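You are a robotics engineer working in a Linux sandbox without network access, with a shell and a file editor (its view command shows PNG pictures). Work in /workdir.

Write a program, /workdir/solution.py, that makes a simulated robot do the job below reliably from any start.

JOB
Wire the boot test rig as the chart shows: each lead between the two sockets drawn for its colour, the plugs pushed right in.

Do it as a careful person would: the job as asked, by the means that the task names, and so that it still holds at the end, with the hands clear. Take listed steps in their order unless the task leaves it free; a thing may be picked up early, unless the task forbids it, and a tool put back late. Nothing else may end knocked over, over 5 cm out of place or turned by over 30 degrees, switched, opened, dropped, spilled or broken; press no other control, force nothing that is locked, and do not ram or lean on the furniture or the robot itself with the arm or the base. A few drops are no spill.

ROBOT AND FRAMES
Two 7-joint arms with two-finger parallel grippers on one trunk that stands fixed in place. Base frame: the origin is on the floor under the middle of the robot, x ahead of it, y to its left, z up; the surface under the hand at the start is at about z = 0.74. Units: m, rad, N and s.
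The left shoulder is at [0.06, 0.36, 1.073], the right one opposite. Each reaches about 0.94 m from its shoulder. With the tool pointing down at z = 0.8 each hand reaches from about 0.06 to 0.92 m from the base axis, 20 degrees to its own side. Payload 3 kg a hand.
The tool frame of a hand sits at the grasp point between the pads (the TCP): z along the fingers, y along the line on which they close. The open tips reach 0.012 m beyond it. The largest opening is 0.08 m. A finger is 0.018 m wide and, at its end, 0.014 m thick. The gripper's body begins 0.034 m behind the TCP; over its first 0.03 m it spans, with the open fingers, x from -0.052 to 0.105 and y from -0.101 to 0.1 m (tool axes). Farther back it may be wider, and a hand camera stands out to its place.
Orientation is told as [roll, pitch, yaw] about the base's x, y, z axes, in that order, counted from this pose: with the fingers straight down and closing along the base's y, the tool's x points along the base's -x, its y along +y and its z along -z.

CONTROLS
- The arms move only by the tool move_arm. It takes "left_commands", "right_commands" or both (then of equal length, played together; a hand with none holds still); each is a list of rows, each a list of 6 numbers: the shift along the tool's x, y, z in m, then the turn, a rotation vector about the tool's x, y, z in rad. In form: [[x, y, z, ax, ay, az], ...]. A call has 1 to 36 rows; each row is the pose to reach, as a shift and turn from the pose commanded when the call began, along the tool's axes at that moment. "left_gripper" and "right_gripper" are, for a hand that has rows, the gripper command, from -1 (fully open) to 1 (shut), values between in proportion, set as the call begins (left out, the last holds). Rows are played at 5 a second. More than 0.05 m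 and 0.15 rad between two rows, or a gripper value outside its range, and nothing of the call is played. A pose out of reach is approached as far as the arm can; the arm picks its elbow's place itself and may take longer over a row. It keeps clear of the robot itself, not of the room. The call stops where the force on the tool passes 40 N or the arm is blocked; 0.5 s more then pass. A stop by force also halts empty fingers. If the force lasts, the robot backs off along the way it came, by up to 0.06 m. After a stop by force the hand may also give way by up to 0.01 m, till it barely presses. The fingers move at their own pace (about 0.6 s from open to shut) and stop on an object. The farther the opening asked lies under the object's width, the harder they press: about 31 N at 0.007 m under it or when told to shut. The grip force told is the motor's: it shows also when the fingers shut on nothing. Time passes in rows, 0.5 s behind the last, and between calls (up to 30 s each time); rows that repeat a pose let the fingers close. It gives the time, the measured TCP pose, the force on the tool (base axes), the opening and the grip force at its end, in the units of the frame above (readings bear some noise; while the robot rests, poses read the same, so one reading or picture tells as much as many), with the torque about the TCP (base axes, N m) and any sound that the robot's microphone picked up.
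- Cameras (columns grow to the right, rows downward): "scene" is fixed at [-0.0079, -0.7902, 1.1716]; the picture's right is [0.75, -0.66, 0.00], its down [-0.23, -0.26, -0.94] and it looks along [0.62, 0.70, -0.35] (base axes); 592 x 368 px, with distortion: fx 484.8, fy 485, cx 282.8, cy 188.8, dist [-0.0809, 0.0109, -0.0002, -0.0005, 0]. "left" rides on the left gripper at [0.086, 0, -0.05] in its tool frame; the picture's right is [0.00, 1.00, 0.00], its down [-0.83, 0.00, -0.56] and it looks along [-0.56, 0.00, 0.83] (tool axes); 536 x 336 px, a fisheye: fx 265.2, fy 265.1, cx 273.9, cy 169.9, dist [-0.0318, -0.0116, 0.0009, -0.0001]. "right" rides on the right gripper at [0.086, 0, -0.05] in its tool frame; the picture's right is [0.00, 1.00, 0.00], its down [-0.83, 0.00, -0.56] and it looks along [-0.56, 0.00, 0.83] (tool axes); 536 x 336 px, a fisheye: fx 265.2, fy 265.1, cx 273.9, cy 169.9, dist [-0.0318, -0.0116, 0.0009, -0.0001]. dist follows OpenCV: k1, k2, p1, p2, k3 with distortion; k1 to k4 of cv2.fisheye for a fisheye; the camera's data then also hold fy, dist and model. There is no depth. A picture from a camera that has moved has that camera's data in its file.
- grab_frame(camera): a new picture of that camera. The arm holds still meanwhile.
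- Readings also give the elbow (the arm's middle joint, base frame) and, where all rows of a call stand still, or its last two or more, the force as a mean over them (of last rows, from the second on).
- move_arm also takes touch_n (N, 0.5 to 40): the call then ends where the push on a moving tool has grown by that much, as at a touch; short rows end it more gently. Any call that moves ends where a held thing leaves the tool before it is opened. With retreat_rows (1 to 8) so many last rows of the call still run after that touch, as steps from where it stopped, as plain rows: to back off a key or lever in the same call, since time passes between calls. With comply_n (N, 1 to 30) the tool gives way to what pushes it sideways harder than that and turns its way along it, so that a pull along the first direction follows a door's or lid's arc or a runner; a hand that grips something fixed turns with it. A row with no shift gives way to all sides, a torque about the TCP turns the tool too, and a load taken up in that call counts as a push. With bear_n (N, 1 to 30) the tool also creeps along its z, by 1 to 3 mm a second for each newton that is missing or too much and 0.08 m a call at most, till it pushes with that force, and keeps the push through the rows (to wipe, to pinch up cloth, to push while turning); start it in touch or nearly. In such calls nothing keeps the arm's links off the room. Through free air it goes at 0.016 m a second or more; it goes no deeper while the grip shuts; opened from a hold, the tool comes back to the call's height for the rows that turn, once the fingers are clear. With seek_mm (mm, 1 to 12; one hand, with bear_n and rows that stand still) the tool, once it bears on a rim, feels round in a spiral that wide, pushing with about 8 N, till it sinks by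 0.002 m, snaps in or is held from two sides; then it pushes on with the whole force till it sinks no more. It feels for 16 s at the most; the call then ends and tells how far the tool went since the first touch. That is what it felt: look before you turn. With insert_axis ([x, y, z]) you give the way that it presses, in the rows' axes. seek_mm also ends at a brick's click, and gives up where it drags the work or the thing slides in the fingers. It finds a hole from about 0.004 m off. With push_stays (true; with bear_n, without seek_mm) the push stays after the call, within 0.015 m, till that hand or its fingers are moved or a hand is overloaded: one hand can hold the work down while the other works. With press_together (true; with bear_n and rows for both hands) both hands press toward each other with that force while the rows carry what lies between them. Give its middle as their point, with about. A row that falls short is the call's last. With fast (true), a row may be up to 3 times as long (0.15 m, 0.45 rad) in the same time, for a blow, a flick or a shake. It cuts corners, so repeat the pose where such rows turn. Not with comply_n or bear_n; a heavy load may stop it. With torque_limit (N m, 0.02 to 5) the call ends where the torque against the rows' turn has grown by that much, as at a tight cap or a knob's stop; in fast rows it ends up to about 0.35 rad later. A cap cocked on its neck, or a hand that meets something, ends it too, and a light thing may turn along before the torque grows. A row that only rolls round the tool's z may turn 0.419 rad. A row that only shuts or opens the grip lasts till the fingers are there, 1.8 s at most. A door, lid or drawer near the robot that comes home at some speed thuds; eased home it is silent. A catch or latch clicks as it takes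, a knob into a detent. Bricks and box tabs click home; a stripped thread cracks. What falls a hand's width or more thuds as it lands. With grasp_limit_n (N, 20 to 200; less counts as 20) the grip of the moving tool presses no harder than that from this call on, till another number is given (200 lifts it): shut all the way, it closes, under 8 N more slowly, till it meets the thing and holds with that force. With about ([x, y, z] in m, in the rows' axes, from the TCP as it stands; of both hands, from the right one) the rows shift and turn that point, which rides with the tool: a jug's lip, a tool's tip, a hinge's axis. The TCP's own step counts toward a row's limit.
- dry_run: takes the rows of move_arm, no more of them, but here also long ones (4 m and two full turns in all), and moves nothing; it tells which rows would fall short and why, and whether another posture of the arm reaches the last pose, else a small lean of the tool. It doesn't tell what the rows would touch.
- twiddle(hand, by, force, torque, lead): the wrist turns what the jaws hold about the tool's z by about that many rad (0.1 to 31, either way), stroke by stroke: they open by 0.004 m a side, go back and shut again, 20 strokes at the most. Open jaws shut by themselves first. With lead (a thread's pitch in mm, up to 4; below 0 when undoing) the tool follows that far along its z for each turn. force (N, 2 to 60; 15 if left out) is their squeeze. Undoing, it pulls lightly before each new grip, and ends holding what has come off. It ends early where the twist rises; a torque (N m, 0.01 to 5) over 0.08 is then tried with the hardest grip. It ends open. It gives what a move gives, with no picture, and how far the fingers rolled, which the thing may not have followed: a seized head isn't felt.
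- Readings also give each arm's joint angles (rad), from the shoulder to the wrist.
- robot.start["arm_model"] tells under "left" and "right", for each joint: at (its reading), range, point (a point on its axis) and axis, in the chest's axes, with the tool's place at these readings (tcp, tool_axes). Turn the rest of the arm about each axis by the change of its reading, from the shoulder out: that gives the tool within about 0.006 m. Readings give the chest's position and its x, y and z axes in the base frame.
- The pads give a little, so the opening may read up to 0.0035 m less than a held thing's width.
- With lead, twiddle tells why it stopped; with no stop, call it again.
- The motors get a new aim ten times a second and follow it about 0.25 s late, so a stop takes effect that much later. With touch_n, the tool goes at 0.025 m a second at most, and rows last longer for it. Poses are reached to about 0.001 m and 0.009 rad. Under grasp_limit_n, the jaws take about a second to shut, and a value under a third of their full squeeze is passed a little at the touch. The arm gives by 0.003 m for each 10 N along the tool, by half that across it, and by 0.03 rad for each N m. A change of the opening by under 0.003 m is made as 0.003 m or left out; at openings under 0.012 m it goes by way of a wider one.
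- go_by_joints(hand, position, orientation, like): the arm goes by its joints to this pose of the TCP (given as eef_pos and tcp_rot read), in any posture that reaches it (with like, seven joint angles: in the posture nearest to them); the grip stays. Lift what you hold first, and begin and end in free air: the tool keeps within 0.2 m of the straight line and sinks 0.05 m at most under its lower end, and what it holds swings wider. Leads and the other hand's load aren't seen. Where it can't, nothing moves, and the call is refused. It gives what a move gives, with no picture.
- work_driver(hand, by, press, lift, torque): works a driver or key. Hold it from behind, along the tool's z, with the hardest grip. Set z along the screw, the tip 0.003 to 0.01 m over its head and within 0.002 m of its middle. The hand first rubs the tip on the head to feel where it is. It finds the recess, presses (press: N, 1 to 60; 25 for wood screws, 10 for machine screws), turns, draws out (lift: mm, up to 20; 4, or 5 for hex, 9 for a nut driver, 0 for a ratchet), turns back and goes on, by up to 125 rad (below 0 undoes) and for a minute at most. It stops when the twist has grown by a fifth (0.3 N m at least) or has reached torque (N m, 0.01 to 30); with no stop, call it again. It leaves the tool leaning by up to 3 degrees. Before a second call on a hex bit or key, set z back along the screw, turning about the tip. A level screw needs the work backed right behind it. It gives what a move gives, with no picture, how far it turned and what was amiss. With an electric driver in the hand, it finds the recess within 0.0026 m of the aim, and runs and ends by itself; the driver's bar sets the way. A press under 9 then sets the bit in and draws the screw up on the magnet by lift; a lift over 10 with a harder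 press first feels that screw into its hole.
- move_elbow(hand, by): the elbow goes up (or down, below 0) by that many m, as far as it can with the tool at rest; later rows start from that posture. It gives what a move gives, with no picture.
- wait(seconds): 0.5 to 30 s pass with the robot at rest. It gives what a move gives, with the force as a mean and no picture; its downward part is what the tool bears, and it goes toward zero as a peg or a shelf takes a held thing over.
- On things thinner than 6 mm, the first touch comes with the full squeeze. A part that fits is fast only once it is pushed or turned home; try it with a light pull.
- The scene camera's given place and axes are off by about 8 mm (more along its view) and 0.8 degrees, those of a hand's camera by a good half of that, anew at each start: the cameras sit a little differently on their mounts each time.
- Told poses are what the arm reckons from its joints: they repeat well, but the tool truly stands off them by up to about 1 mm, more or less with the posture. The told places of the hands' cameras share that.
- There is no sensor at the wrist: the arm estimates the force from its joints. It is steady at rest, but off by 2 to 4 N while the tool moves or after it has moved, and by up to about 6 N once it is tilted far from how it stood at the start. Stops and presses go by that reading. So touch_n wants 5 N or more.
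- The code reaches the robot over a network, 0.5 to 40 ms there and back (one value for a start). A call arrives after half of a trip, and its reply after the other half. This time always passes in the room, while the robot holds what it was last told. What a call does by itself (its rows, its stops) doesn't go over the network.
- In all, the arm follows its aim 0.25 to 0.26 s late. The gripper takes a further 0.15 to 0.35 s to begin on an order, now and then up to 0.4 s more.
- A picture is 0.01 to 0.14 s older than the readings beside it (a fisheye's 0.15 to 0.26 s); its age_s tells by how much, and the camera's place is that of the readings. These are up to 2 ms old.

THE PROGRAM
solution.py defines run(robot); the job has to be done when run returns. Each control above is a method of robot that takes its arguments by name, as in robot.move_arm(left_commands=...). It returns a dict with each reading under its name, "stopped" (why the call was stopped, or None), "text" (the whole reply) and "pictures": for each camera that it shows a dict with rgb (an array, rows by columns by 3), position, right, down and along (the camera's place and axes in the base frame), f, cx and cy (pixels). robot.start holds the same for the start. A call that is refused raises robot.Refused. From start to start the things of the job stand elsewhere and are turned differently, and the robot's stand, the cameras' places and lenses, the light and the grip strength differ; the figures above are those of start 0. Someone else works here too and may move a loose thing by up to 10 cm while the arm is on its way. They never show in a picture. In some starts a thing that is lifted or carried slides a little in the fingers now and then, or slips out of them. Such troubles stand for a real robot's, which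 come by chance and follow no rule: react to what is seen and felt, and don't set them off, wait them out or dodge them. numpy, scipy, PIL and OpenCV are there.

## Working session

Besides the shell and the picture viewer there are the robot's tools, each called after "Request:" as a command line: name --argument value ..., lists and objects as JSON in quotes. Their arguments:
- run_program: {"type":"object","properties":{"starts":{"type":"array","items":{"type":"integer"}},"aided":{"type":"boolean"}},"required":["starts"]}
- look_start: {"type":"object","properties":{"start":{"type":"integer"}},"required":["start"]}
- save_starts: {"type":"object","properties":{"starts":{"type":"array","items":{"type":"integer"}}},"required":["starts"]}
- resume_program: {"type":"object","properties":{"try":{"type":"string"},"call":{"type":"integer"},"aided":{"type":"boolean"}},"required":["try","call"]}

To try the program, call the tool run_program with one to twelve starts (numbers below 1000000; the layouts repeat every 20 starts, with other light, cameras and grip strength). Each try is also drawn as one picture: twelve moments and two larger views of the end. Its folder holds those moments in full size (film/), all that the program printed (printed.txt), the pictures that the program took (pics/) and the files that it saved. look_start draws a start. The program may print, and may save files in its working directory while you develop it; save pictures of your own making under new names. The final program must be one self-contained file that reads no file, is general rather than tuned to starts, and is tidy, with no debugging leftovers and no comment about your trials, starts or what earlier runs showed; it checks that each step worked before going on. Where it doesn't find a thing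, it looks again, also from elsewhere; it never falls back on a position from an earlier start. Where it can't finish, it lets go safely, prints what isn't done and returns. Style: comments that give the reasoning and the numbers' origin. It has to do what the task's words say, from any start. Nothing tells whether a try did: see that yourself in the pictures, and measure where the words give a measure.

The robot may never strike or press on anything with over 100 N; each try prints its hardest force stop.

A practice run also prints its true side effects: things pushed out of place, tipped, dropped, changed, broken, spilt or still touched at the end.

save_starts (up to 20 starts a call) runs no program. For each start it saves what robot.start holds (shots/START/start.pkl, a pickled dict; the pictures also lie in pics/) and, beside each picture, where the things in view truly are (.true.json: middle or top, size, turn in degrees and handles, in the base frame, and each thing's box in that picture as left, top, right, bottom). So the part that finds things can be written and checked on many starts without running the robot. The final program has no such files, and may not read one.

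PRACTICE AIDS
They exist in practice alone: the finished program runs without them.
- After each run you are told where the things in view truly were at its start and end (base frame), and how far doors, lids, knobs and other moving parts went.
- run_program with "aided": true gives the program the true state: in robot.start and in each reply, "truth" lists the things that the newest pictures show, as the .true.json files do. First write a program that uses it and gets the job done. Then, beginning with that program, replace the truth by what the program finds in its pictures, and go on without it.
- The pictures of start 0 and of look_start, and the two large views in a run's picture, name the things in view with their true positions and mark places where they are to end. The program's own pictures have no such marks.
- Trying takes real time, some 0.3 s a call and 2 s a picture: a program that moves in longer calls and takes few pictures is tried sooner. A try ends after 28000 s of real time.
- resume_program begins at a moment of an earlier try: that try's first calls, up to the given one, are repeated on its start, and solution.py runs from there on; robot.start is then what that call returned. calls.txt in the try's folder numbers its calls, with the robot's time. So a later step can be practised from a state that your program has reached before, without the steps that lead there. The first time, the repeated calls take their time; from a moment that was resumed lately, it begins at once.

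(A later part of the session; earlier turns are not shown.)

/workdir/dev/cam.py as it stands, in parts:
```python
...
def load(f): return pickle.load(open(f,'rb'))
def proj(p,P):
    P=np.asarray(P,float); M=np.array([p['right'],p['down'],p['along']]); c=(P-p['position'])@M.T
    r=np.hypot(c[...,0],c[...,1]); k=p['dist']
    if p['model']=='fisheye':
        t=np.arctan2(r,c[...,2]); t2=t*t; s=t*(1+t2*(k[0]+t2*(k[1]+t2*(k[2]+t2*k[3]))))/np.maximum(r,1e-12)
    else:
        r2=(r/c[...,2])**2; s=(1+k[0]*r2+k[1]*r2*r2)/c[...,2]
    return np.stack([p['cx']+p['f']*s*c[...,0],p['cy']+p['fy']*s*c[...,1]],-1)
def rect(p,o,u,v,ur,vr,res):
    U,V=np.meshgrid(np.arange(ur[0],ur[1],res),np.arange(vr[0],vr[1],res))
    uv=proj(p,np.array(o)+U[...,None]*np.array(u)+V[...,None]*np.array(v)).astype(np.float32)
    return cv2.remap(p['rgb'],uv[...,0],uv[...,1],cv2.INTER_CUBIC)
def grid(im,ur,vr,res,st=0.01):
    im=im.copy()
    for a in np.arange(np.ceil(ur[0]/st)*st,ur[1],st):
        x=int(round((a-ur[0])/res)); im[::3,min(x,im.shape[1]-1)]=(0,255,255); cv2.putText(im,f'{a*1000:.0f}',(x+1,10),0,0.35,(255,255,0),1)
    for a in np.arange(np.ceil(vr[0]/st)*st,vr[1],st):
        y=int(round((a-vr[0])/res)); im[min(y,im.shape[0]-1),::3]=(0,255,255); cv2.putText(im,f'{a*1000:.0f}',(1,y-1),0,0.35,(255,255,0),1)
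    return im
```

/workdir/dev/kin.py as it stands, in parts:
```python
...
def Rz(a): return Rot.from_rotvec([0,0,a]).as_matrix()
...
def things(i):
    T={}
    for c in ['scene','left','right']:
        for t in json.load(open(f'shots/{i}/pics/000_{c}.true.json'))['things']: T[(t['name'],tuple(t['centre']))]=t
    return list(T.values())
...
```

```bash
cd /workdir; grep -o "^{'stopped[^}]*'truth'" runs/004_start3/printed.txt | cut -c1-900; cat > dev/ba.py <<'E'
import sys,glob; sys.path.insert(0,'dev')
from cam import *
from kin import Rz,Rot,things
from scipy.optimize import least_squares
F={'bench supply':[('s',-57,33,13.5,6),('d',-19,33,17),('d',19,33,17),('d',57,33,17),('s',-40,72,61,22),('s',-19,17,10,5)],
   'ammeter':[('d',-42,33,17),('d',0,33,17),('d',42,33,17),('s',-27,62,61,22)],
   'boot dock':[('d',-45,33,17),('d',0,33,17),('s',45,33,13.5,6),('s',0,17,10,5)]}
N=list(F)
def frame(b): a=b[2]; return np.array([b[0],b[1],0.74]),np.array([np.sin(a),-np.cos(a),0]),np.array([np.cos(a),np.sin(a),0])
def fix(p,c):
    M=np.array([p['right'],p['down'],p['along']]); q=dict(p); q['position']=p['position']+c[:3]@M
    q['right'],q['down'],q['along']=Rot.from_rotvec(c[3:]).as_matrix().T@M; return q
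def find(p,b,f,sr):
    o,u,fw=frame(b); w,h=(f[3],f[3]) if f[0]=='d' else f[3:5]; c=o+u*f[1]/1e3+[0,0,f[2]/1e3]
    v=c-p['position']; d=np.linalg.norm(v)
    if v@fw/d<0.4 or d>0.33: return
    px=proj(p,c)
    if not(50<px[0]<490 and 15<px[1]<250): return
    res=0.5; W=int((w/2+2.5)/res);H=int((h/2+2.5)/res); S=int(sr/res)
    im=rect(p,c,u,[0,0,-1],(-(W+S)*res/1e3,(W+S+.5)*res/1e3),(-(H+S)*res/1e3,(H+S+.5)*res/1e3),res/1e3).astype(np.float32).min(2)
    X,Y=np.meshgrid(np.arange(-W,W+1)*res,np.arange(-H,H+1)*res)
    sd=np.hypot(X,Y)-w/2 if f[0]=='d' else np.maximum(abs(X)-w/2,abs(Y)-h/2)
    T=np.clip(sd/1.2+.5,0,1).astype(np.float32)
    r=cv2.matchTemplate(im,T,cv2.TM_CCOEFF_NORMED); j,i=np.unravel_index(r.argmax(),r.shape)
    if r.max()<0.75 or min(i,j)==0 or max(i,j)==2*S: return
    di=(r[j,i-1]-r[j,i+1])/(2*(r[j,i-1]-2*r[j,i]+r[j,i+1])); dj=(r[j-1,i]-r[j+1,i])/(2*(r[j-1,i]-2*r[j,i]+r[j+1,i]))
    return proj(p,c+u*(i+di-S)*res/1e3-np.array([0,0,(j+dj-S)*res/1e3]))
if __name__=='__main__':
  runs=[('002',0),('004',2),('004',3),('004',10),('004',17)]
  D=[]
  for r,s in runs:
    T={t['name']:t for t in things(s)}
    B=np.array([[*(np.array(T[n]['centre'])-0.08*Rz(np.radians(T[n]['yaw']+90))[:,0])[:2],np.radians(T[n]['yaw']+90)] for n in N])
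    V=[load(f) for f in sorted(glob.glob(f'runs/{r}_start{s}/s*.pkl')) if any(k in f for k in('cal','sup','amm','dock','red','own'))]
    D.append((B,[(int(v['cam']=='right'),v['pic']) for v in V]))
  keys=[(k,j) for k,n in enumerate(N) for j in range(len(F[n]))]
  X=np.r_[np.concatenate([np.r_[np.zeros(12),B.ravel()] for B,_ in D]),np.zeros(3*len(keys))]
  for it,sr in enumerate((9,3,3)):
    obs=[]
    for r,(B,V) in enumerate(D):
        x=X[21*r:21*r+21]
        for vi,(h,p) in enumerate(V):
            q=fix(p,x[6*h:6*h+6]); o=[]
            for m,(k,j) in enumerate(keys):
                z=find(q,x[12+3*k:15+3*k],F[N[k]][j],sr+(it>0)*1)
                if z is not None: o.append((m,k,j,z))
            if o: obs.append((r,h,p,o))
    def res(X,v=False):
        out=[]; G=X[21*len(D):].reshape(-1,3)
        for r,h,p,o in obs:
            x=X[21*r:21*r+21]; P=[]
            for m,k,j,z in o:
                oo,u,fw=frame(x[12+3*k:15+3*k]); f=F[N[k]][j]
                P.append(oo+u*(f[1]/1e3+G[m,0])+[0,0,f[2]/1e3+G[m,1]]+fw*G[m,2])
            e=proj(fix(p,x[6*h:6*h+6]),P)-[z for *_,z in o]; out.append(e.ravel())
            if v: print(r,h,len(o),np.round(e.mean(0),1),np.round(e.std(0),2),end=' | ')
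        for r,(B,_) in enumerate(D):
            x=X[21*r:21*r+21]; out.append(x[:12]/np.tile([.004]*3+[.008]*3,2)*.5); out.append(((x[12:].reshape(3,3)-B)/[.0005,.0005,.006]).ravel()*.5)
        out.append(G.ravel()/0.01)
        return np.concatenate(out)
    X=least_squares(res,X,loss='soft_l1',f_scale=1,x_scale=0.001,max_nfev=15).x
  res(X,True); print()
  for r,(B,_) in enumerate(D):
    x=X[21*r:21*r+21]; print(np.round(x[:12]*1e3,1),np.round((x[12:].reshape(3,3)-B).ravel()*1e3,1))
  for (k,j),g in zip(keys,X[21*len(D):].reshape(-1,3)): f=F[N[k]][j]; print(N[k],f[0],np.round(g*1e3+[f[1],f[2],0],1))
  pickle.dump(X,open('dev/ba.pkl','wb'))
E
time python3 dev/ba.py
```

```text
{'stopped': None, 'text': 'left hand would fall short: row 2, 3 (row 2: the arm is stretched; short by 0.4 m and 0.0 rad; another posture of the arm reaches the last pose)', 'left hand would fall short': 'row 2, 3 (row 2: the arm is stretched; short by 0.4 m and 0.0 rad; another posture of the arm reaches the last pose)', 'truth'
{'stopped': None, 'text': 'every row is in reach', 'every row is in reach': '', 'truth'
0 0 10 [ 0.6 -1.2] [0.77 0.4 ] | 0 0 9 [-0.7  0.7] [0.35 0.36] | 0 0 14 [0.3 1.1] [0.37 0.38] | 0 0 10 [-0.2 -0.8] [0.2  0.07] | 0 1 8 [-0.1 -0.1] [0.19 0.12] | 0 1 6 [0.2 0.1] [0.18 0.06] | 0 0 5 [-0.1 -0.2] [0.06 0.08] | 1 0 5 [-0.1 -0. ] [0.1  0.08] | 1 0 13 [-0.   0.1] [0.1  0.08] | 1 0 9 [ 0.  -0.1] [0.08 0.09] | 1 0 8 [ 0.1 -0.1] [0.17 0.05] | 1 0 5 [-0.1  0. ] [0.06 0.08] | 1 0 3 [0. 0.] [0.06 0.08] | 1 1 4 [-0.1  0.1] [0.09 0.12] | 1 1 9 [ 0.  -0.1] [0.06 0.06] | 1 1 2 [0.  0.1] [0.12 0.01] | 2 0 5 [-0.  -0.1] [0.04 0.14] | 2 0 13 [ 0.1 -0.1] [0.08 0.11] | 2 0 7 [-0.1  0.1] [0.06 0.04] | 2 0 10 [-0.2  0.2] [0.07 0.1 ] | 2 0 6 [ 0.2 -0.1] [0.12 0.08] | 2 0 4 [-0.1 -0.2] [0.08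 0.08] | 2 1 8 [ 0.2 -0.1] [0.13 0.08] | 2 1 10 [-0.1  0.1] [0.13 0.06] | 2 1 7 [-0.1 -0.2] [0.1  0.09] | 2 1 7 [0.2 0.1] [0.08 0.08] | 2 1 8 [-0.1  0.1] [0.1  0.09] | 2 1 4 [-0.2  0.1] [0.23 0.2 ] | 3 0 7 [0.1 0. ] [0.12 0.07] | 3 0 13 [-0.   0.1] [0.11 0.07] | 3 0 4 [ 0.  -0.2] [0.12 0.13] | 3 0 9 [-0.1 -0.2] [0.08 0.04] | 3 0 6 [-0.   0.2] [0.11 0.08] | 3 0 4 [ 0.1 -0. ] [0.08 0.05] | 3 1 8 [-0.   0.1] [0.13 0.1 ] | 3 1 9 [-0.1 -0.1] [0.09 0.06] | 3 1 4 [ 0.2 -0.1] [0.19 0.04] | 4 0 3 [ 0.2 -0.2] [0.03 0.08] | 4 0 11 [-0.   0.1] [0.13 0.15] | 4 0 8 [0.1 0. ] [0.21 0.1 ] | 4 0 6 [-0.  -0.6] [0.13 0.2 ] | 4 0 5 [-0.2  0.2] [0.16 0.1 ] | 4 0 3 [0.1 0.3] [0.08 0.08] | 4 1 3 [-0.2 -0.2] [0.05 0.13] | 4 1 10 [ 0. -0.] [0.1 0.1] | 4 1 5 [0.2 0.2] [0.1  0.11] | 4 1 4 [-0.1  0.4] [0.13 0.05] | 4 1 5 [-0.  -0.2] [0.21 0.18] | 4 1 3 [ 0.1 -0.1] [0.07 0.1 ] | 
[ 0.9  1.2 -2.3 -6.9 -0.1  1.9  2.8  2.7  9.8  4.4 -9.7  0.6] [ 0.6 -0.1  0.9  0.1 -0.5 -1.9 -1.  -0.2 -3.3]
[  1.1   0.8  -0.5 -12.    2.9  -2.7   3.2   3.    6.4   1.8   0.2  -1.7] [-0.6  0.7 -3.3  0.  -0.1  3.5 -0.2  0.   0.4]
[ -1.7   3.3   4.8  -3.2   0.3   1.3   0.1  -0.6  -9.1 -10.1  -4.4   3.8] [ 0.6 -0.6  2.8  0.3  0.   1.2  0.4 -0.1  1. ]
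[ 3.   0.2  3.2  2.5 -1.5 -4.1 -0.4 -0.6 -3.6 -1.1 -7.3 -2.7] [-0.  -0.  -4.  -0.3 -0.3  0.8  0.4  0.6 -2. ]
[  0.9   1.9   8.9  -0.3  -0.8   4.3   2.4  -1.2  -6.7 -11.1   9.5  -5.4] [-0.7 -0.   3.5 -0.2  1.5 -3.6  0.2 -0.2  3.9]
bench supply s [-57.   33.8  -0.6]
bench supply d [-19.1  33.6  -0.2]
bench supply d [19.  33.6 -0.4]
bench supply d [56.9 33.6 -0.4]
bench supply s [-39.9  72.8  -0.2]
bench supply s [-19.2  18.3  -0.4]
ammeter d [-41.7  33.6  -0.2]
ammeter d [ 0.5 33.7 -0.2]
ammeter d [42.5 33.8 -0.2]
ammeter s [-27.1  62.8  -0.2]
boot dock d [-44.1  34.   -0.4]
boot dock d [-2.1 34.  -0.4]
boot dock s [42.8 33.8 -0.8]
boot dock s [-2.3 18.5 -0.5]
real	0m24.417s
user	0m26.149s
sys	0m0.208s
```

```bash
cd /workdir; cat > dev/m2.py <<'E'
import sys,glob; sys.path.insert(0,'dev')
from cam import *
from ba import fix
X=load('dev/ba.pkl'); R='runs/002_start0/'; c=X[6:12]
ims=[]
for f in('s011_right_hand','s012_right_hand'):
    p=load(R+f+'.pkl'); ur,vr=(-0.125,0.065),(-0.11,0.025)
    ims.append(grid(rect(fix(p['pic'],c),p['last']['left_eef_pos'],[1,0,0],[0,0,-1],ur,vr,0.00025),ur,vr,0.00025))
top=np.hstack(ims); ims=[]
ur,vr=(-0.0475,0.0475),(-0.0125,0.0125)
p=load(R+'s007_right_red.pkl'); a=np.radians(112)
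ims.append(grid(rect(fix(p['pic'],c),[0.479,-0.244,0.746],[np.cos(a),np.sin(a),0],[np.sin(a),-np.cos(a),0],ur,vr,0.000125),ur,vr,0.000125,0.005))
p=load(R+'s008_right_white.pkl'); a=np.radians(107)
ims.append(grid(rect(fix(p['pic'],c),[0.340,-0.214,0.746],[np.cos(a),np.sin(a),0],[np.sin(a),-np.cos(a),0],ur,vr,0.000125),ur,vr,0.000125,0.005))
cv2.imwrite('v/a.png',np.vstack([top,np.hstack(ims)])[:,:,::-1])
ims=[]
for r,s in((1,2),(2,3),(3,10),(4,17)):
    p=load(glob.glob(f'runs/004_start{s}/s*left_top.pkl')[0])['pic']; q=fix(p,X[21*r:21*r+6]); o=p['position']*[1,1,0]+[0,0,0.746]
    ims.append(rect(q,o,[0,-1,0],[-1,0,0],(-0.38,0.42),(-0.2,0.2),0.001))
cv2.imwrite('v/b.png',np.vstack([np.hstack(ims[:2]),np.hstack(ims[2:])])[:,:,::-1])
E
python3 dev/m2.py
```

```text
(no output)
```

View /workdir/v/a.png

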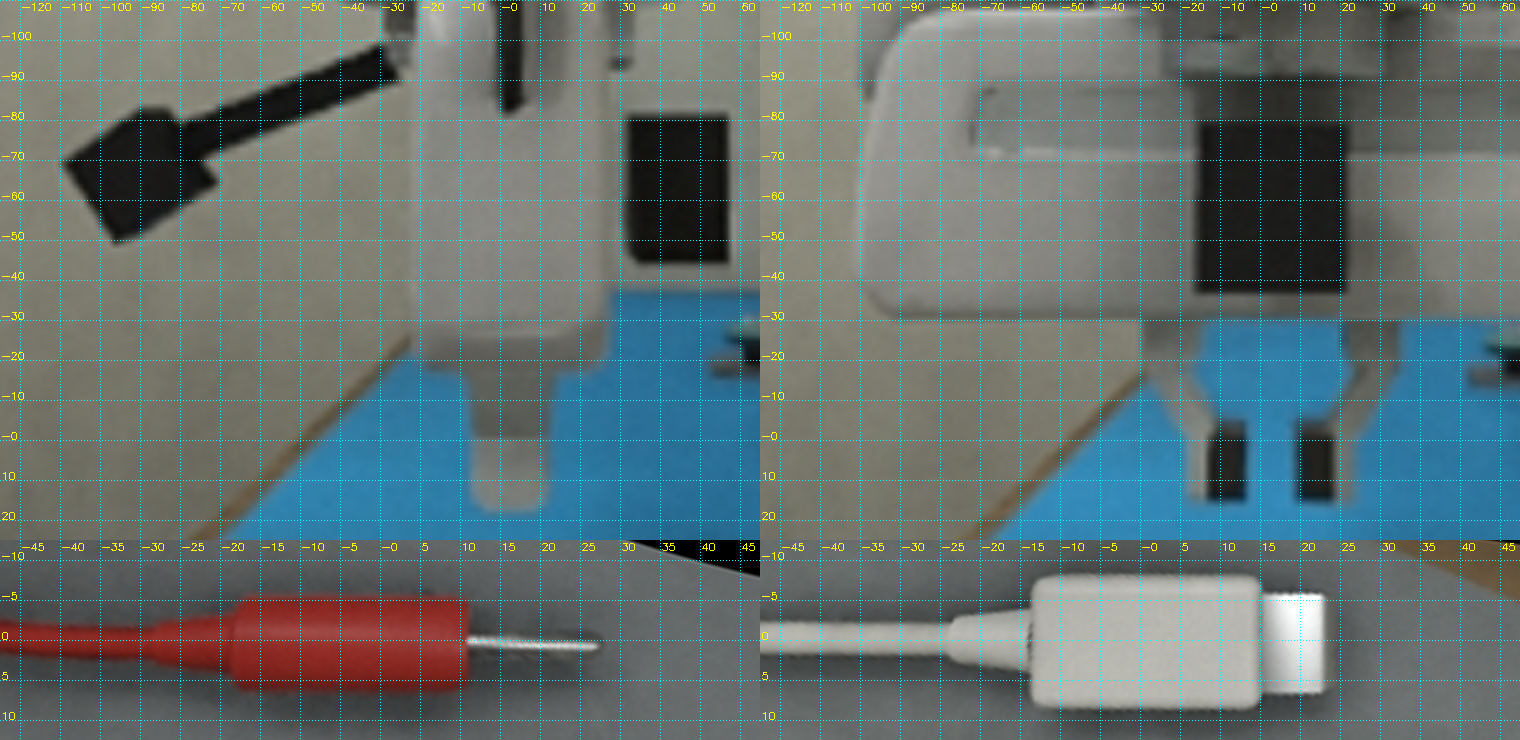

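View /workdir/v/b.png

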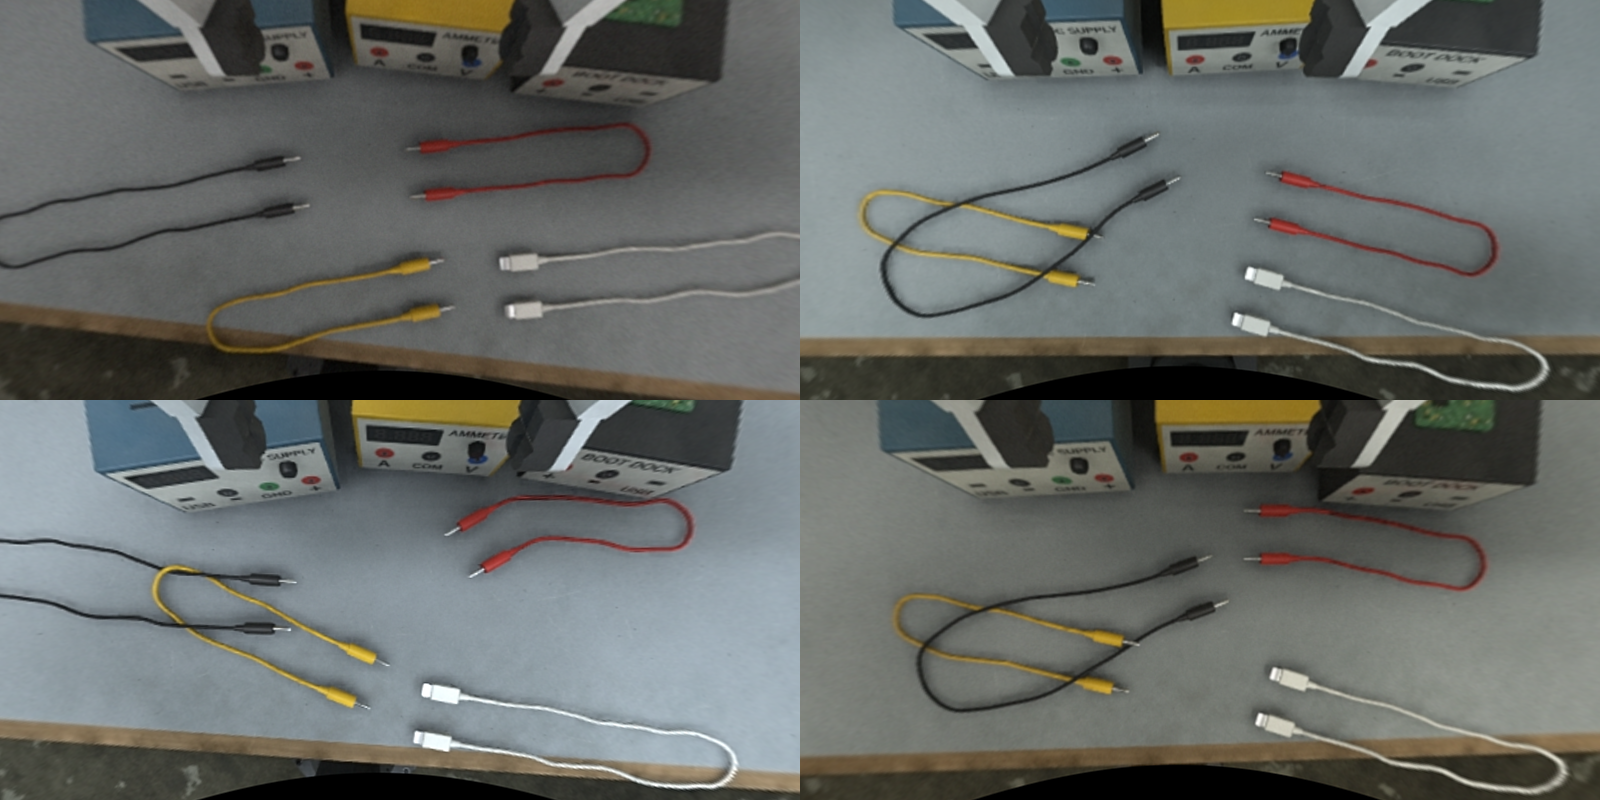

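```bash
cd /workdir; cat > dev/base2.py <<'E'
import numpy as np, pickle, cv2
from scipy.spatial.transform import Rotation as Rot
R0=np.diag([-1.,1,-1]); D=np.radians
def rot_of(rpy): return Rot.from_euler('xyz',rpy).as_matrix()@R0
def Rz(a): return Rot.from_rotvec([0,0,a]).as_matrix()
def Ry(a): return Rot.from_rotvec([0,a,0]).as_matrix()
def ori(y,t): return Rz(y)@Ry(-t)@R0
def G(w): return 1-2*w/0.08
LOG=open('log.txt','w')
def log(*a): print(*a,file=LOG,flush=True)
class X:
    def __init__(s,robot):
        s.r=robot; s.last=robot.start; s.n=0; s.cmd={h:s.pose(h) for h in('left','right')}; s.yt={h:(0,0) for h in s.cmd}
    def pose(s,h): return np.array(s.last[h+'_eef_pos']),rot_of(s.last[h+'_tcp_rot'])
    def call(s,name,**k):
        o=getattr(s.r,name)(**k)
        if 'left_eef_pos' in o: s.last=o
        if o.get('heard'): log('HEARD',o['heard'])
        return o
    def go(s,h,p=None,yaw=None,tilt=None,step=0.04,rstep=0.12,grip=None,settle=0,**k):
        p0,Ra=s.cmd[h]; y0,t0=s.yt[h]
        p=p0 if p is None else np.array(p,float); yaw=y0 if yaw is None else yaw; tilt=t0 if tilt is None else tilt
        n=max(1,int(np.ceil(max(np.linalg.norm(p-p0)/step,np.hypot(yaw-y0,tilt-t0)/rstep))))
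        off=Rot.from_matrix(ori(y0,t0).T@Ra).as_rotvec()
        P=[(p0+(p-p0)*u,ori(y0+(yaw-y0)*u,t0+(tilt-t0)*u)@Rot.from_rotvec(off*(1-u)).as_matrix()) for u in np.arange(1,n+1)/n]; P+=[P[-1]]*settle
        while P:
            c,P=P[:20],P[20:]; p0,Ra=s.cmd[h]
            kk={h+'_commands':[[*map(float,Ra.T@(a-p0)),*map(float,Rot.from_matrix(Ra.T@b).as_rotvec())] for a,b in c],**k}
            if grip is not None: kk[h+'_gripper']=grip
            o=s.call('move_arm',**kk); s.cmd[h]=s.pose(h) if o['stopped'] else c[-1]
            if o['stopped']: break
        s.yt[h]=(yaw,tilt); pe,Re=s.pose(h)
        log(f"go {h} t={o['time']:.1f} err {np.round((pe-p)*1000,1)} {np.degrees(Rot.from_matrix(Re.T@ori(yaw,tilt)).magnitude()):.1f} F {o[h+'_wrist_force']} w {o[h+'_gripper_width']} q {np.round(o[h+'_joint angles'],1)} {o['stopped'] or ''}")
        return o
    def snap(s,cam,tag=''):
        o=s.call('grab_frame',camera=cam)
        d={k:v for k,v in o.items() if k!='pictures'}; d['pic']=o['pictures'][cam]; d['last']={k:v for k,v in s.last.items() if k!='pictures'}; d['cam']=cam
        pickle.dump(d,open(f's{s.n:03d}_{cam}_{tag}.pkl','wb')); s.n+=1
        return o
E
cat > dev/e4.py <<'E'
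SO={'bench supply':{'w':-57,'b':-19,'r':57},'ammeter':{'r':-42,'y':0},'boot dock':{'y':-44,'b':-2,'w':43}}
CAM=np.array([0.086,0,-0.05]); T=D(25)
def run(robot):
    x=X(robot); box={t['name']:t for t in robot.start['truth'] if t['name'] in SO}; done=[]
    def panel(n):
        b=box[n]; a=D(b['yaw']+90); return np.array([*b['centre'][:2],0.74])-0.08*Rz(a)[:,0],a
    def dist(p):
        return min(np.hypot(l[0],max(abs(l[1])-0.075,0)) for l in [Rz(panel(n)[1]).T@(np.array(p)-panel(n)[0]) for n in SO])
    def park(h): x.go(h,x.cmd[h][0]*[1,1,0]+[0,0,1.0]); x.go(h,[0.38,0.6*(1 if h=='left' else -1),1.03],0,0)
    def top(h):
        x.go(h,x.cmd[h][0]*[1,1,0]+[0,0,0.95])
        x.go(h,c0+[-0.13,0,0.30]-ori(0,D(-28))@CAM,0,D(-28),settle=2); o=x.snap(h,'top')
        for t in o['truth']:
            if t['name'] in SO: box[t['name']]=t
        log('TOP',[(t['name'][0],t['centre'],t['yaw'],t['tilt']) for t in o['truth'] if 'yaw' in t and 'chart' not in t['name']])
        return o['truth']
    def plugs(h,c):
        tr=top(h); L=[dict(t) for t in tr if t['name'][0]==c and 'plug' in t['name'] and t['centre'][2]<0.765]
        for t in L:
            a=D(t['yaw']+90); want=D(90 if c in 'rw' else -90)
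            t['az']=a if np.cos(a-want)>0 else a-np.pi
            t['az']=want+(t['az']-want+np.pi)%(2*np.pi)-np.pi
        return sorted(L,key=lambda t:-dist(t['centre']))
    def inhand(h,c,tag):
        o=x.snap(h,tag); p,R=x.pose(h); F=R@R0.T@Ry(T)
        for t in o['truth']:
            if t['name'][0]==c and 'plug' in t['name'] and np.linalg.norm(t['centre']-p)<0.03: log('INHAND',tag,np.round(F.T@(t['centre']-p)*1000,1),t['tilt'],t['yaw'])
    def rake(h,pl,by):
        ax=Rz(pl['az'])[:,0]; m=np.array(pl['centre'])-0.016*ax; t=D(-32)
        p=m+[0.016,0,0]; p[2]=0.74+0.0165; y=np.pi*(1 if h=='right' else -1)
        x.go(h,p+[-0.03,0,0.16],y,t,grip=G(0.012)); x.go(h,p+[0,0,0.03],step=0.02); x.go(h,p,step=0.01,touch_n=8)
        x.go(h,p+[-by-0.005,0,0],step=0.01); x.go(h,p+[-by+0.005,0,0.02],step=0.01); x.go(h,p+[-by,0,0.16])
    def do(h,c,pl,inst):
        az=pl['az']; ax=Rz(az)[:,0]; front=np.array(pl['centre'])+ax*(0.015 if c=='w' else 0.0115)
        g=front-0.021*ax; g[2]=0.74+0.0157
        x.go(h,g+[0,0,0.15],az,T,grip=G(0.026)); x.go(h,g+[0,0,0.03],step=0.02,settle=2); x.snap(h,'pre')
        o=x.go(h,g,step=0.01,touch_n=8)
        if o['stopped']: return
        x.go(h,g,grip=1,settle=5); inhand(h,c,'held')
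        x.go(h,g+[0,0,0.08],step=0.02)
        o,a=panel(inst); f=Rz(a)[:,0]; s=o+Rz(a)@[0,-SO[inst][c]/1000,0.034]
        e=s-f*(0.021+(0.008 if c=='w' else 0.016))+[0,0,0.0157-(0.004 if c=='w' else 0.006)]
        m=g+[0,0,0.08]; m[0]=min(m[0],e[0]-0.09); x.go(h,m,step=0.02)
        x.go(h,e-0.09*f+[0,0,0.06],a,step=0.025,settle=2); inhand(h,c,'carry')
        x.go(h,e-0.04*f,step=0.02,settle=2); inhand(h,c,'front')
        x.go(h,e-0.003*f,step=0.02,settle=2)
        o=x.call('move_arm',**{h+'_commands':[[0]*6]*10},bear_n=28,seek_mm=5,insert_axis=list(map(float,ori(a,T).T@f))); x.cmd[h]=x.pose(h)
        log('SEEK',o['time'],o['stopped'],o.get(h+'_mean force'),'went',np.round(Rz(a).T@(x.pose(h)[0]-e)*1000,1),np.round(np.degrees(Rot.from_matrix(x.pose(h)[1]@ori(a,T).T).as_rotvec()),1)); inhand(h,c,'in')
        o=x.call('move_arm',**{h+'_commands':[[0]*6]*3,h+'_gripper':G(0.024)})
        p,R=x.pose(h); x.go(h,p+[0,0,0.03]-0.005*f,step=0.015); x.go(h,p+[0,0,0.10]-0.03*f)
    c0=panel('ammeter')[0]
    park('right')
    for h,c,insts in(('left','b',('boot dock','bench supply')),('right','r',('bench supply','ammeter')),('left','y',('boot dock','ammeter')),('right','w',('bench supply','boot dock'))):
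        for inst in insts:
            for k in range(3):
                pl=plugs(h,c)[0]; d=dist(pl['centre']); log('PLUG',c,inst,d,np.degrees(pl['az']))
                if d>0.118: break
                rake(h,pl,0.135-d)
            do(h,c,pl,inst)
        top(h); park(h)
E
cat dev/base2.py dev/e4.py > solution.py
```

```text
(no output)
```

Request:
run_program --starts '[2,12]' --aided true

```text
start 2: the program crashed; ended at 59 s after 37 calls; force stops 0; side effects: black test lead b is still touched; picture: runs/005_start2/film.png
truly, at the start (base frame, m): black lead middle [0.493, 0.179, 0.743]; black test plug middle [0.502, 0.008, 0.746], turned 11.0 degrees; black test plug middle [0.549, 0.017, 0.746], turned 11.0 degrees; red lead middle [0.555, -0.269, 0.743]; red test plug middle [0.517, -0.145, 0.746], turned 6.0 degrees; red test plug middle [0.565, -0.14, 0.746], turned 6.0 degrees; yellow lead middle [0.397, -0.008, 0.743]; yellow test plug middle [0.4, -0.138, 0.746], turned 12.0 degrees; yellow test plug middle [0.447, -0.128, 0.746], turned 12.0 degrees; white lead middle [0.441, -0.401, 0.742]; white data plug middle [0.402, -0.238, 0.744], turned 5.0 degrees; white data plug middle [0.45, -0.233, 0.744], turned 5.0 degrees; boot dock middle [0.693, -0.298, 0.774], turned -96.0 degrees; bench supply middle [0.709, 0.042, 0.787], turned -85.0 degrees; ammeter middle [0.72, -0.14, 0.782], turned -97.0 degrees; wiring chart middle [0.913, -0.204, 0.917], turned -100.0 degrees
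truly, at the end (base frame, m): black lead middle [0.536, -0.161, 0.803]; black test plug middle [0.613, -0.287, 0.774], turned 84.0 degrees; black test plug middle [0.575, -0.128, 0.946], turned -75.0 degrees; red lead middle [0.555, -0.269, 0.743]; red test plug middle [0.517, -0.145, 0.746], turned 6.0 degrees; red test plug middle [0.565, -0.14, 0.746], turned 6.0 degrees; yellow lead middle [0.398, -0.009, 0.743]; yellow test plug middle [0.4, -0.139, 0.746], turned 12.0 degrees; yellow test plug middle [0.447, -0.128, 0.746], turned 12.0 degrees; white lead middle [0.441, -0.401, 0.742]; white data plug middle [0.402, -0.238, 0.744], turned 5.0 degrees; white data plug middle [0.45, -0.233, 0.744], turned 5.0 degrees; ammeter middle [0.72, -0.14, 0.782], turned -97.0 degrees; bench supply middle [0.709, 0.042, 0.787], turned -85.0 degrees; boot dock middle [0.703, -0.3, 0.774], turned -97.0 degrees; wiring chart middle [0.913, -0.204, 0.917], turned -100.0 degrees
Traceback (most recent call last):
  File "solution.py", line 95, in run
    pl=plugs(h,c)[0]; d=dist(pl['centre']); log('PLUG',c,inst,d,np.degrees(pl['az']))
       ~~~~~~~~~~^^^
IndexError: list index out of range

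start 12: the program ran to its end; ended at 384 s after 227 calls; force stops 1, the hardest at 143 N; side effects: none; picture: runs/005_start12/film.png
truly, at the start (base frame, m): black lead middle [0.528, 0.282, 0.743]; black test plug middle [0.582, 0.119, 0.746], turned 26.0 degrees; black test plug middle [0.625, 0.14, 0.746], turned 26.0 degrees; red lead middle [0.619, -0.176, 0.743]; red test plug middle [0.54, -0.073, 0.746], turned 27.0 degrees; red test plug middle [0.582, -0.051, 0.746], turned 27.0 degrees; yellow lead middle [0.485, 0.121, 0.743]; yellow test plug middle [0.475, -0.008, 0.746], turned 7.0 degrees; yellow test plug middle [0.523, -0.003, 0.746], turned 7.0 degrees; white lead middle [0.399, -0.289, 0.722]; white data plug middle [0.449, -0.133, 0.744], turned -26.0 degrees; white data plug middle [0.491, -0.155, 0.744], turned -28.0 degrees; bench supply middle [0.782, 0.149, 0.787], turned -86.0 degrees; boot dock middle [0.789, -0.192, 0.774], turned -90.0 degrees; ammeter middle [0.764, -0.035, 0.782], turned -92.0 degrees
truly, at the end (base frame, m): black lead middle [0.499, -0.065, 0.747]; black test plug middle [0.699, -0.189, 0.774], turned 90.0 degrees; black test plug middle [0.568, 0.152, 0.746], turned 136.0 degrees; red lead middle [0.654, -0.055, 0.756]; red test plug middle [0.693, 0.068, 0.774], turned -79.0 degrees; red test plug middle [0.699, -0.004, 0.774], turned -90.0 degrees; yellow lead middle [0.58, -0.099, 0.744]; yellow test plug middle [0.683, -0.15, 0.746], turned 98.0 degrees; yellow test plug middle [0.649, -0.071, 0.747], turned -102.0 degrees; white lead middle [0.49, -0.253, 0.749]; white data plug middle [0.696, -0.235, 0.774], turned -90.0 degrees; white data plug middle [0.51, -0.165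, 0.744], turned -8.0 degrees
```

```bash
cd /workdir; for s in 2 12; do echo == $s; grep -vE "^go .*\] $" runs/005_start$s/log.txt | grep -v ^TOP | cut -c1-210; done
```

```text
== 2
PLUG b boot dock 0.12917559775841164 -79.0
INHAND held [10.   0.6 -9.6] 90 11.0
INHAND carry [10.5  0.5 -9.2] 90 84.0
INHAND front [10.  -0.3 -9.9] 90 84.0
HEARD snap
SEEK 29.9 stopped in row 10 (left hand): it sank and bears again, or is held from two sides; the commanded pose is now the measured one [-7.45, 1.79, 0.6] went [27.3 -0.2 -0.3] [1.4 3.5 0.2]
INHAND in [ 9.6  0.5 -8.8] 91 84.0
PLUG b bench supply 0.06515766985229701 -154.0
== 12
PLUG b boot dock 0.12160550426428864 -63.999999999999986
INHAND held [ 9.3 -0.2 -9.6] 90 26.0
INHAND carry [ 8.6 -0.  -9.1] 90 90.0
INHAND front [ 8.8 -0.6 -8.9] 90 90.0
HEARD snap
SEEK 30.7 stopped in row 10 (left hand): it sank and bears again, or is held from two sides; the commanded pose is now the measured one [-10.41, -0.53, 0.5] went [24.6  0.2 -0.2] [4.8 2.1 2.1]
INHAND in [ 3.8 -0.1 -9.4] 90 92.0
PLUG b bench supply 0.06142385229782056 -149.0
PLUG b bench supply 0.11259961817389023 -149.99999999999994
PLUG b bench supply 0.1253586814060356 -149.99999999999994
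go left t=88.9 err [-1.1  0.  33.6] 0.6 F [-0.6, -1.4, -1.0] w 0.0258 q [ 0.6  0.6 -0.3  1.9  0.6  1.1 -2.7] stopped in row 6 (left hand): the force on the tool passed its limit at 143 N (the readings are from 
go left t=90.5 err [-1.6  0.  62. ] 1.1 F [-2.2, -0.3, 3.4] w 0.0258 q [ 0.6  0.6 -0.3  1.9  0.6  1.  -2.7] stopped in row 2 (left hand): the force on the tool changed by as much as was asked; the commanded pos
PLUG r bench supply 0.14253736437758235 117.0
INHAND held [10.  -0.1 -9.2] 90 27.0
INHAND carry [10.6  0.3 -7.3] 91 -86.0
INHAND front [11.2 -0.1 -7.1] 91 -86.0
SEEK 132.9 stopped in row 10 (right hand): it sank and bears again, or is held from two sides; the commanded pose is now the measured one [-10.28, -1.24, 1.23] went [13.9 -0.4 -2.7] [-1.5 -0.1 -3. ]
INHAND in [10.8  0.4 -7. ] 90 -88.0
PLUG r ammeter 0.0766519868406627 58.99999999999999
go right t=150.2 err [1.  0.7 9.2] 0.6 F [-0.2, 0.6, 2.6] w 0.0119 q [ 1.   0.9 -0.4  1.8 -0.7  0.1 -1.7] stopped in row 4 (right hand): the force on the tool changed by as much as was asked; the commanded pose
PLUG r ammeter 0.07878111836836414 54.0
go right t=172.3 err [-0.1 -0.2  9.6] 0.7 F [-0.8, 0.8, 2.3] w 0.0119 q [ 1.   0.9 -0.5  1.9 -0.6  0.1 -1.7] stopped in row 4 (right hand): the force on the tool changed by as much as was asked; the commanded p
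PLUG r ammeter 0.07766263842745741 52.00000000000002
go right t=194.4 err [-0.6 -0.3  9.2] 0.2 F [-1.0, 0.3, 0.1] w 0.0119 q [ 1.1  0.9 -0.5  1.9 -0.6  0.  -1.8] stopped in row 4 (right hand): the force on the tool changed by as much as was asked; the commanded p
INHAND held [ 7.1 -0.6 -9.8] 90 -39.0
INHAND carry [ 7.5  0.1 -8.8] 91 -92.0
INHAND front [ 8.3 -0.  -9. ] 91 -92.0
HEARD snap
SEEK 224.7 stopped in row 10 (right hand): it sank and bears again, or is held from two sides; the commanded pose is now the measured one [-9.55, 0.24, 0.46] went [45.8  3.2 -1.3] [-0.1  6.  -3.1]
INHAND in [ 4.5 -0.3 -8. ] 90 -95.0
PLUG y boot dock 0.1886701969727074 -45.0
INHAND held [ 10.9   1.  -15. ] 88 49.0
INHAND carry [  9.   -1.2 -22.4] 58 85.0
INHAND front [  9.7  -0.8 -22.1] 58 85.0
SEEK 263.5 stopped in row 10 (left hand): the held thing left the tool; the commanded pose is now the measured one [-4.97, 0.06, 1.49] went [22.7 -0.7  7.7] [-0.6  0.4 -0.6]
PLUG y ammeter 0.09803299835615423 -121.0
PLUG y ammeter 0.12475594371913606 -109.99999999999997
INHAND held [ 8.8  0.3 -9.8] 90 160.0
INHAND carry [ 9.6 -0.5 -9.9] 90 -86.0
INHAND front [ 9.7 -0.2 -9.5] 90 -86.0
SEEK 317.9 stopped in row 10 (left hand): it sank and bears again, or is held from two sides; the commanded pose is now the measured one [-16.85, 1.58, 1.19] went [20.5  6.9 -4.7] [ 0.4  5.2 -0.5]
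INHAND in [  0.6   0.4 -10. ] 85 -85.0
PLUG w bench supply 0.26000000000000006 63.0
go right t=343.5 err [-1.5 -0.3 -0.3] 0.4 F [0.1, -0.1, 3.0] w 0.0267 q [ 2.  -1.3 -2.1  2.5 -2.   0.7  0.4] stopped in row 4 (right hand): the force on the tool changed by as much as was asked; the commanded p
PLUG w boot dock 0.25900000000000006 62.000000000000014
INHAND held [  5.9   3.4 -10.2] 90 -27.0
INHAND carry [  3.3   2.4 -11.3] 90 -88.0
INHAND front [  3.2   3.5 -12. ] 90 -88.0
HEARD snap
SEEK 371.9 stopped in row 10 (right hand): it sank and bears again, or is held from two sides; the commanded pose is now the measured one [-10.15, -0.39, 1.98] went [11.9 -3.6  1.1] [ 0.3  1.9 -0.3]
INHAND in [  3.5   2.6 -12.7] 89 -90.0
```

View /workdir/runs/005_start12/film.png

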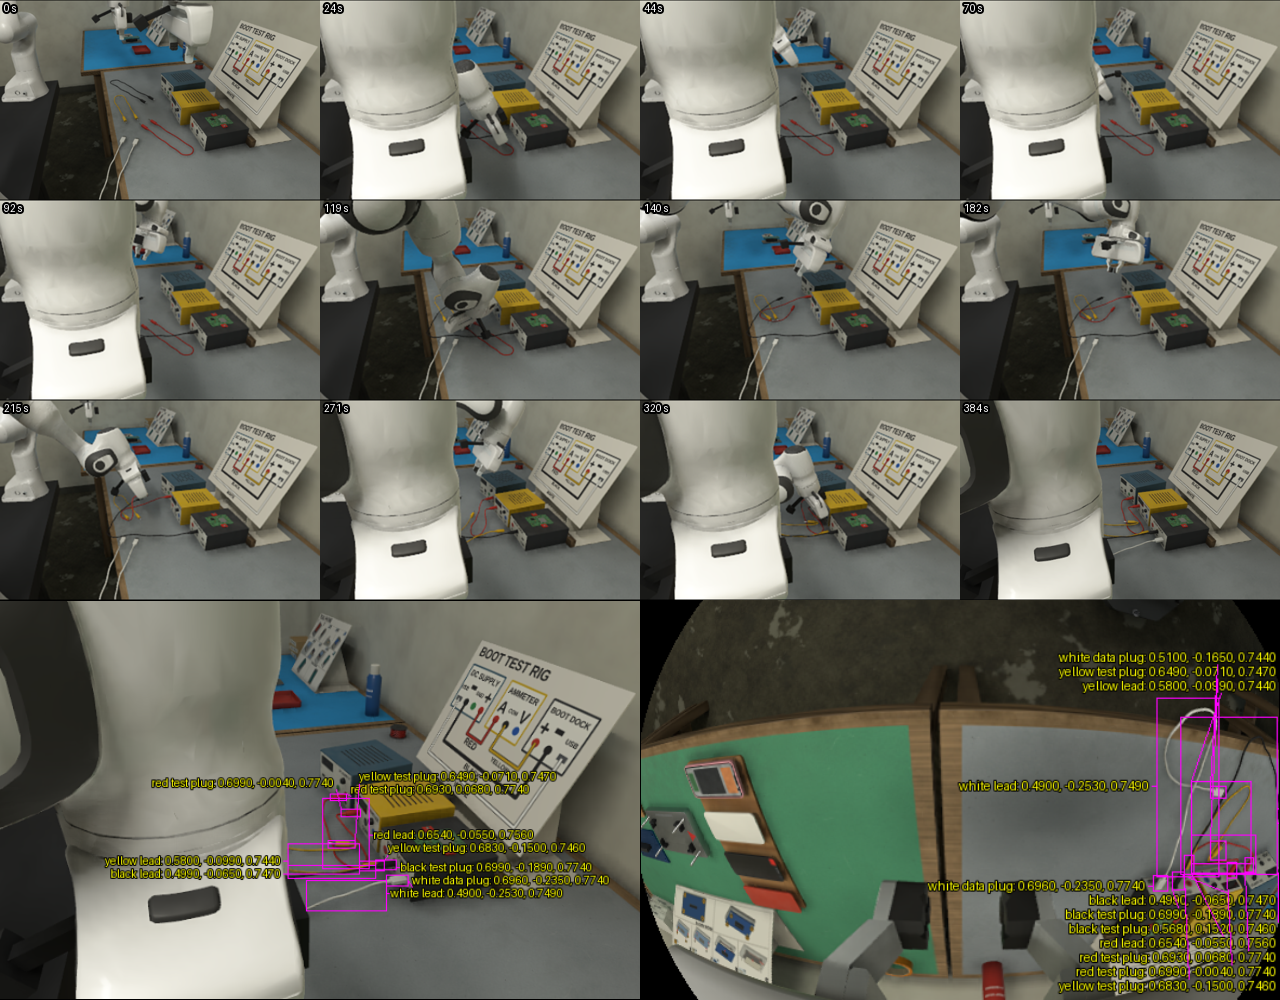

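```bash
cd /workdir; cat > dev/tops.py <<'E'
import sys,glob,os; sys.path.insert(0,'dev')
from cam import *
ims=[]
for f in sys.argv[2:]:
    p=load(f)['pic']; o=p['position']*[1,1,0]+[0,0,0.746]
    im=rect(p,o,[0,-1,0],[-1,0,0],(-0.36,0.36),(-0.19,0.19),0.00135); cv2.putText(im,os.path.basename(f)[:-4],(5,15),0,0.5,(255,255,0),1); ims.append(im)
while len(ims)%3: ims.append(ims[0]*0)
cv2.imwrite(sys.argv[1],np.vstack([np.hstack(ims[i:i+3]) for i in range(0,len(ims),3)])[:,:,::-1])
E
python3 dev/tops.py v/a.png runs/005_start2/s*top.pkl $(ls runs/005_start12/s*top.pkl | head -16)
```

```text
(no output)
```

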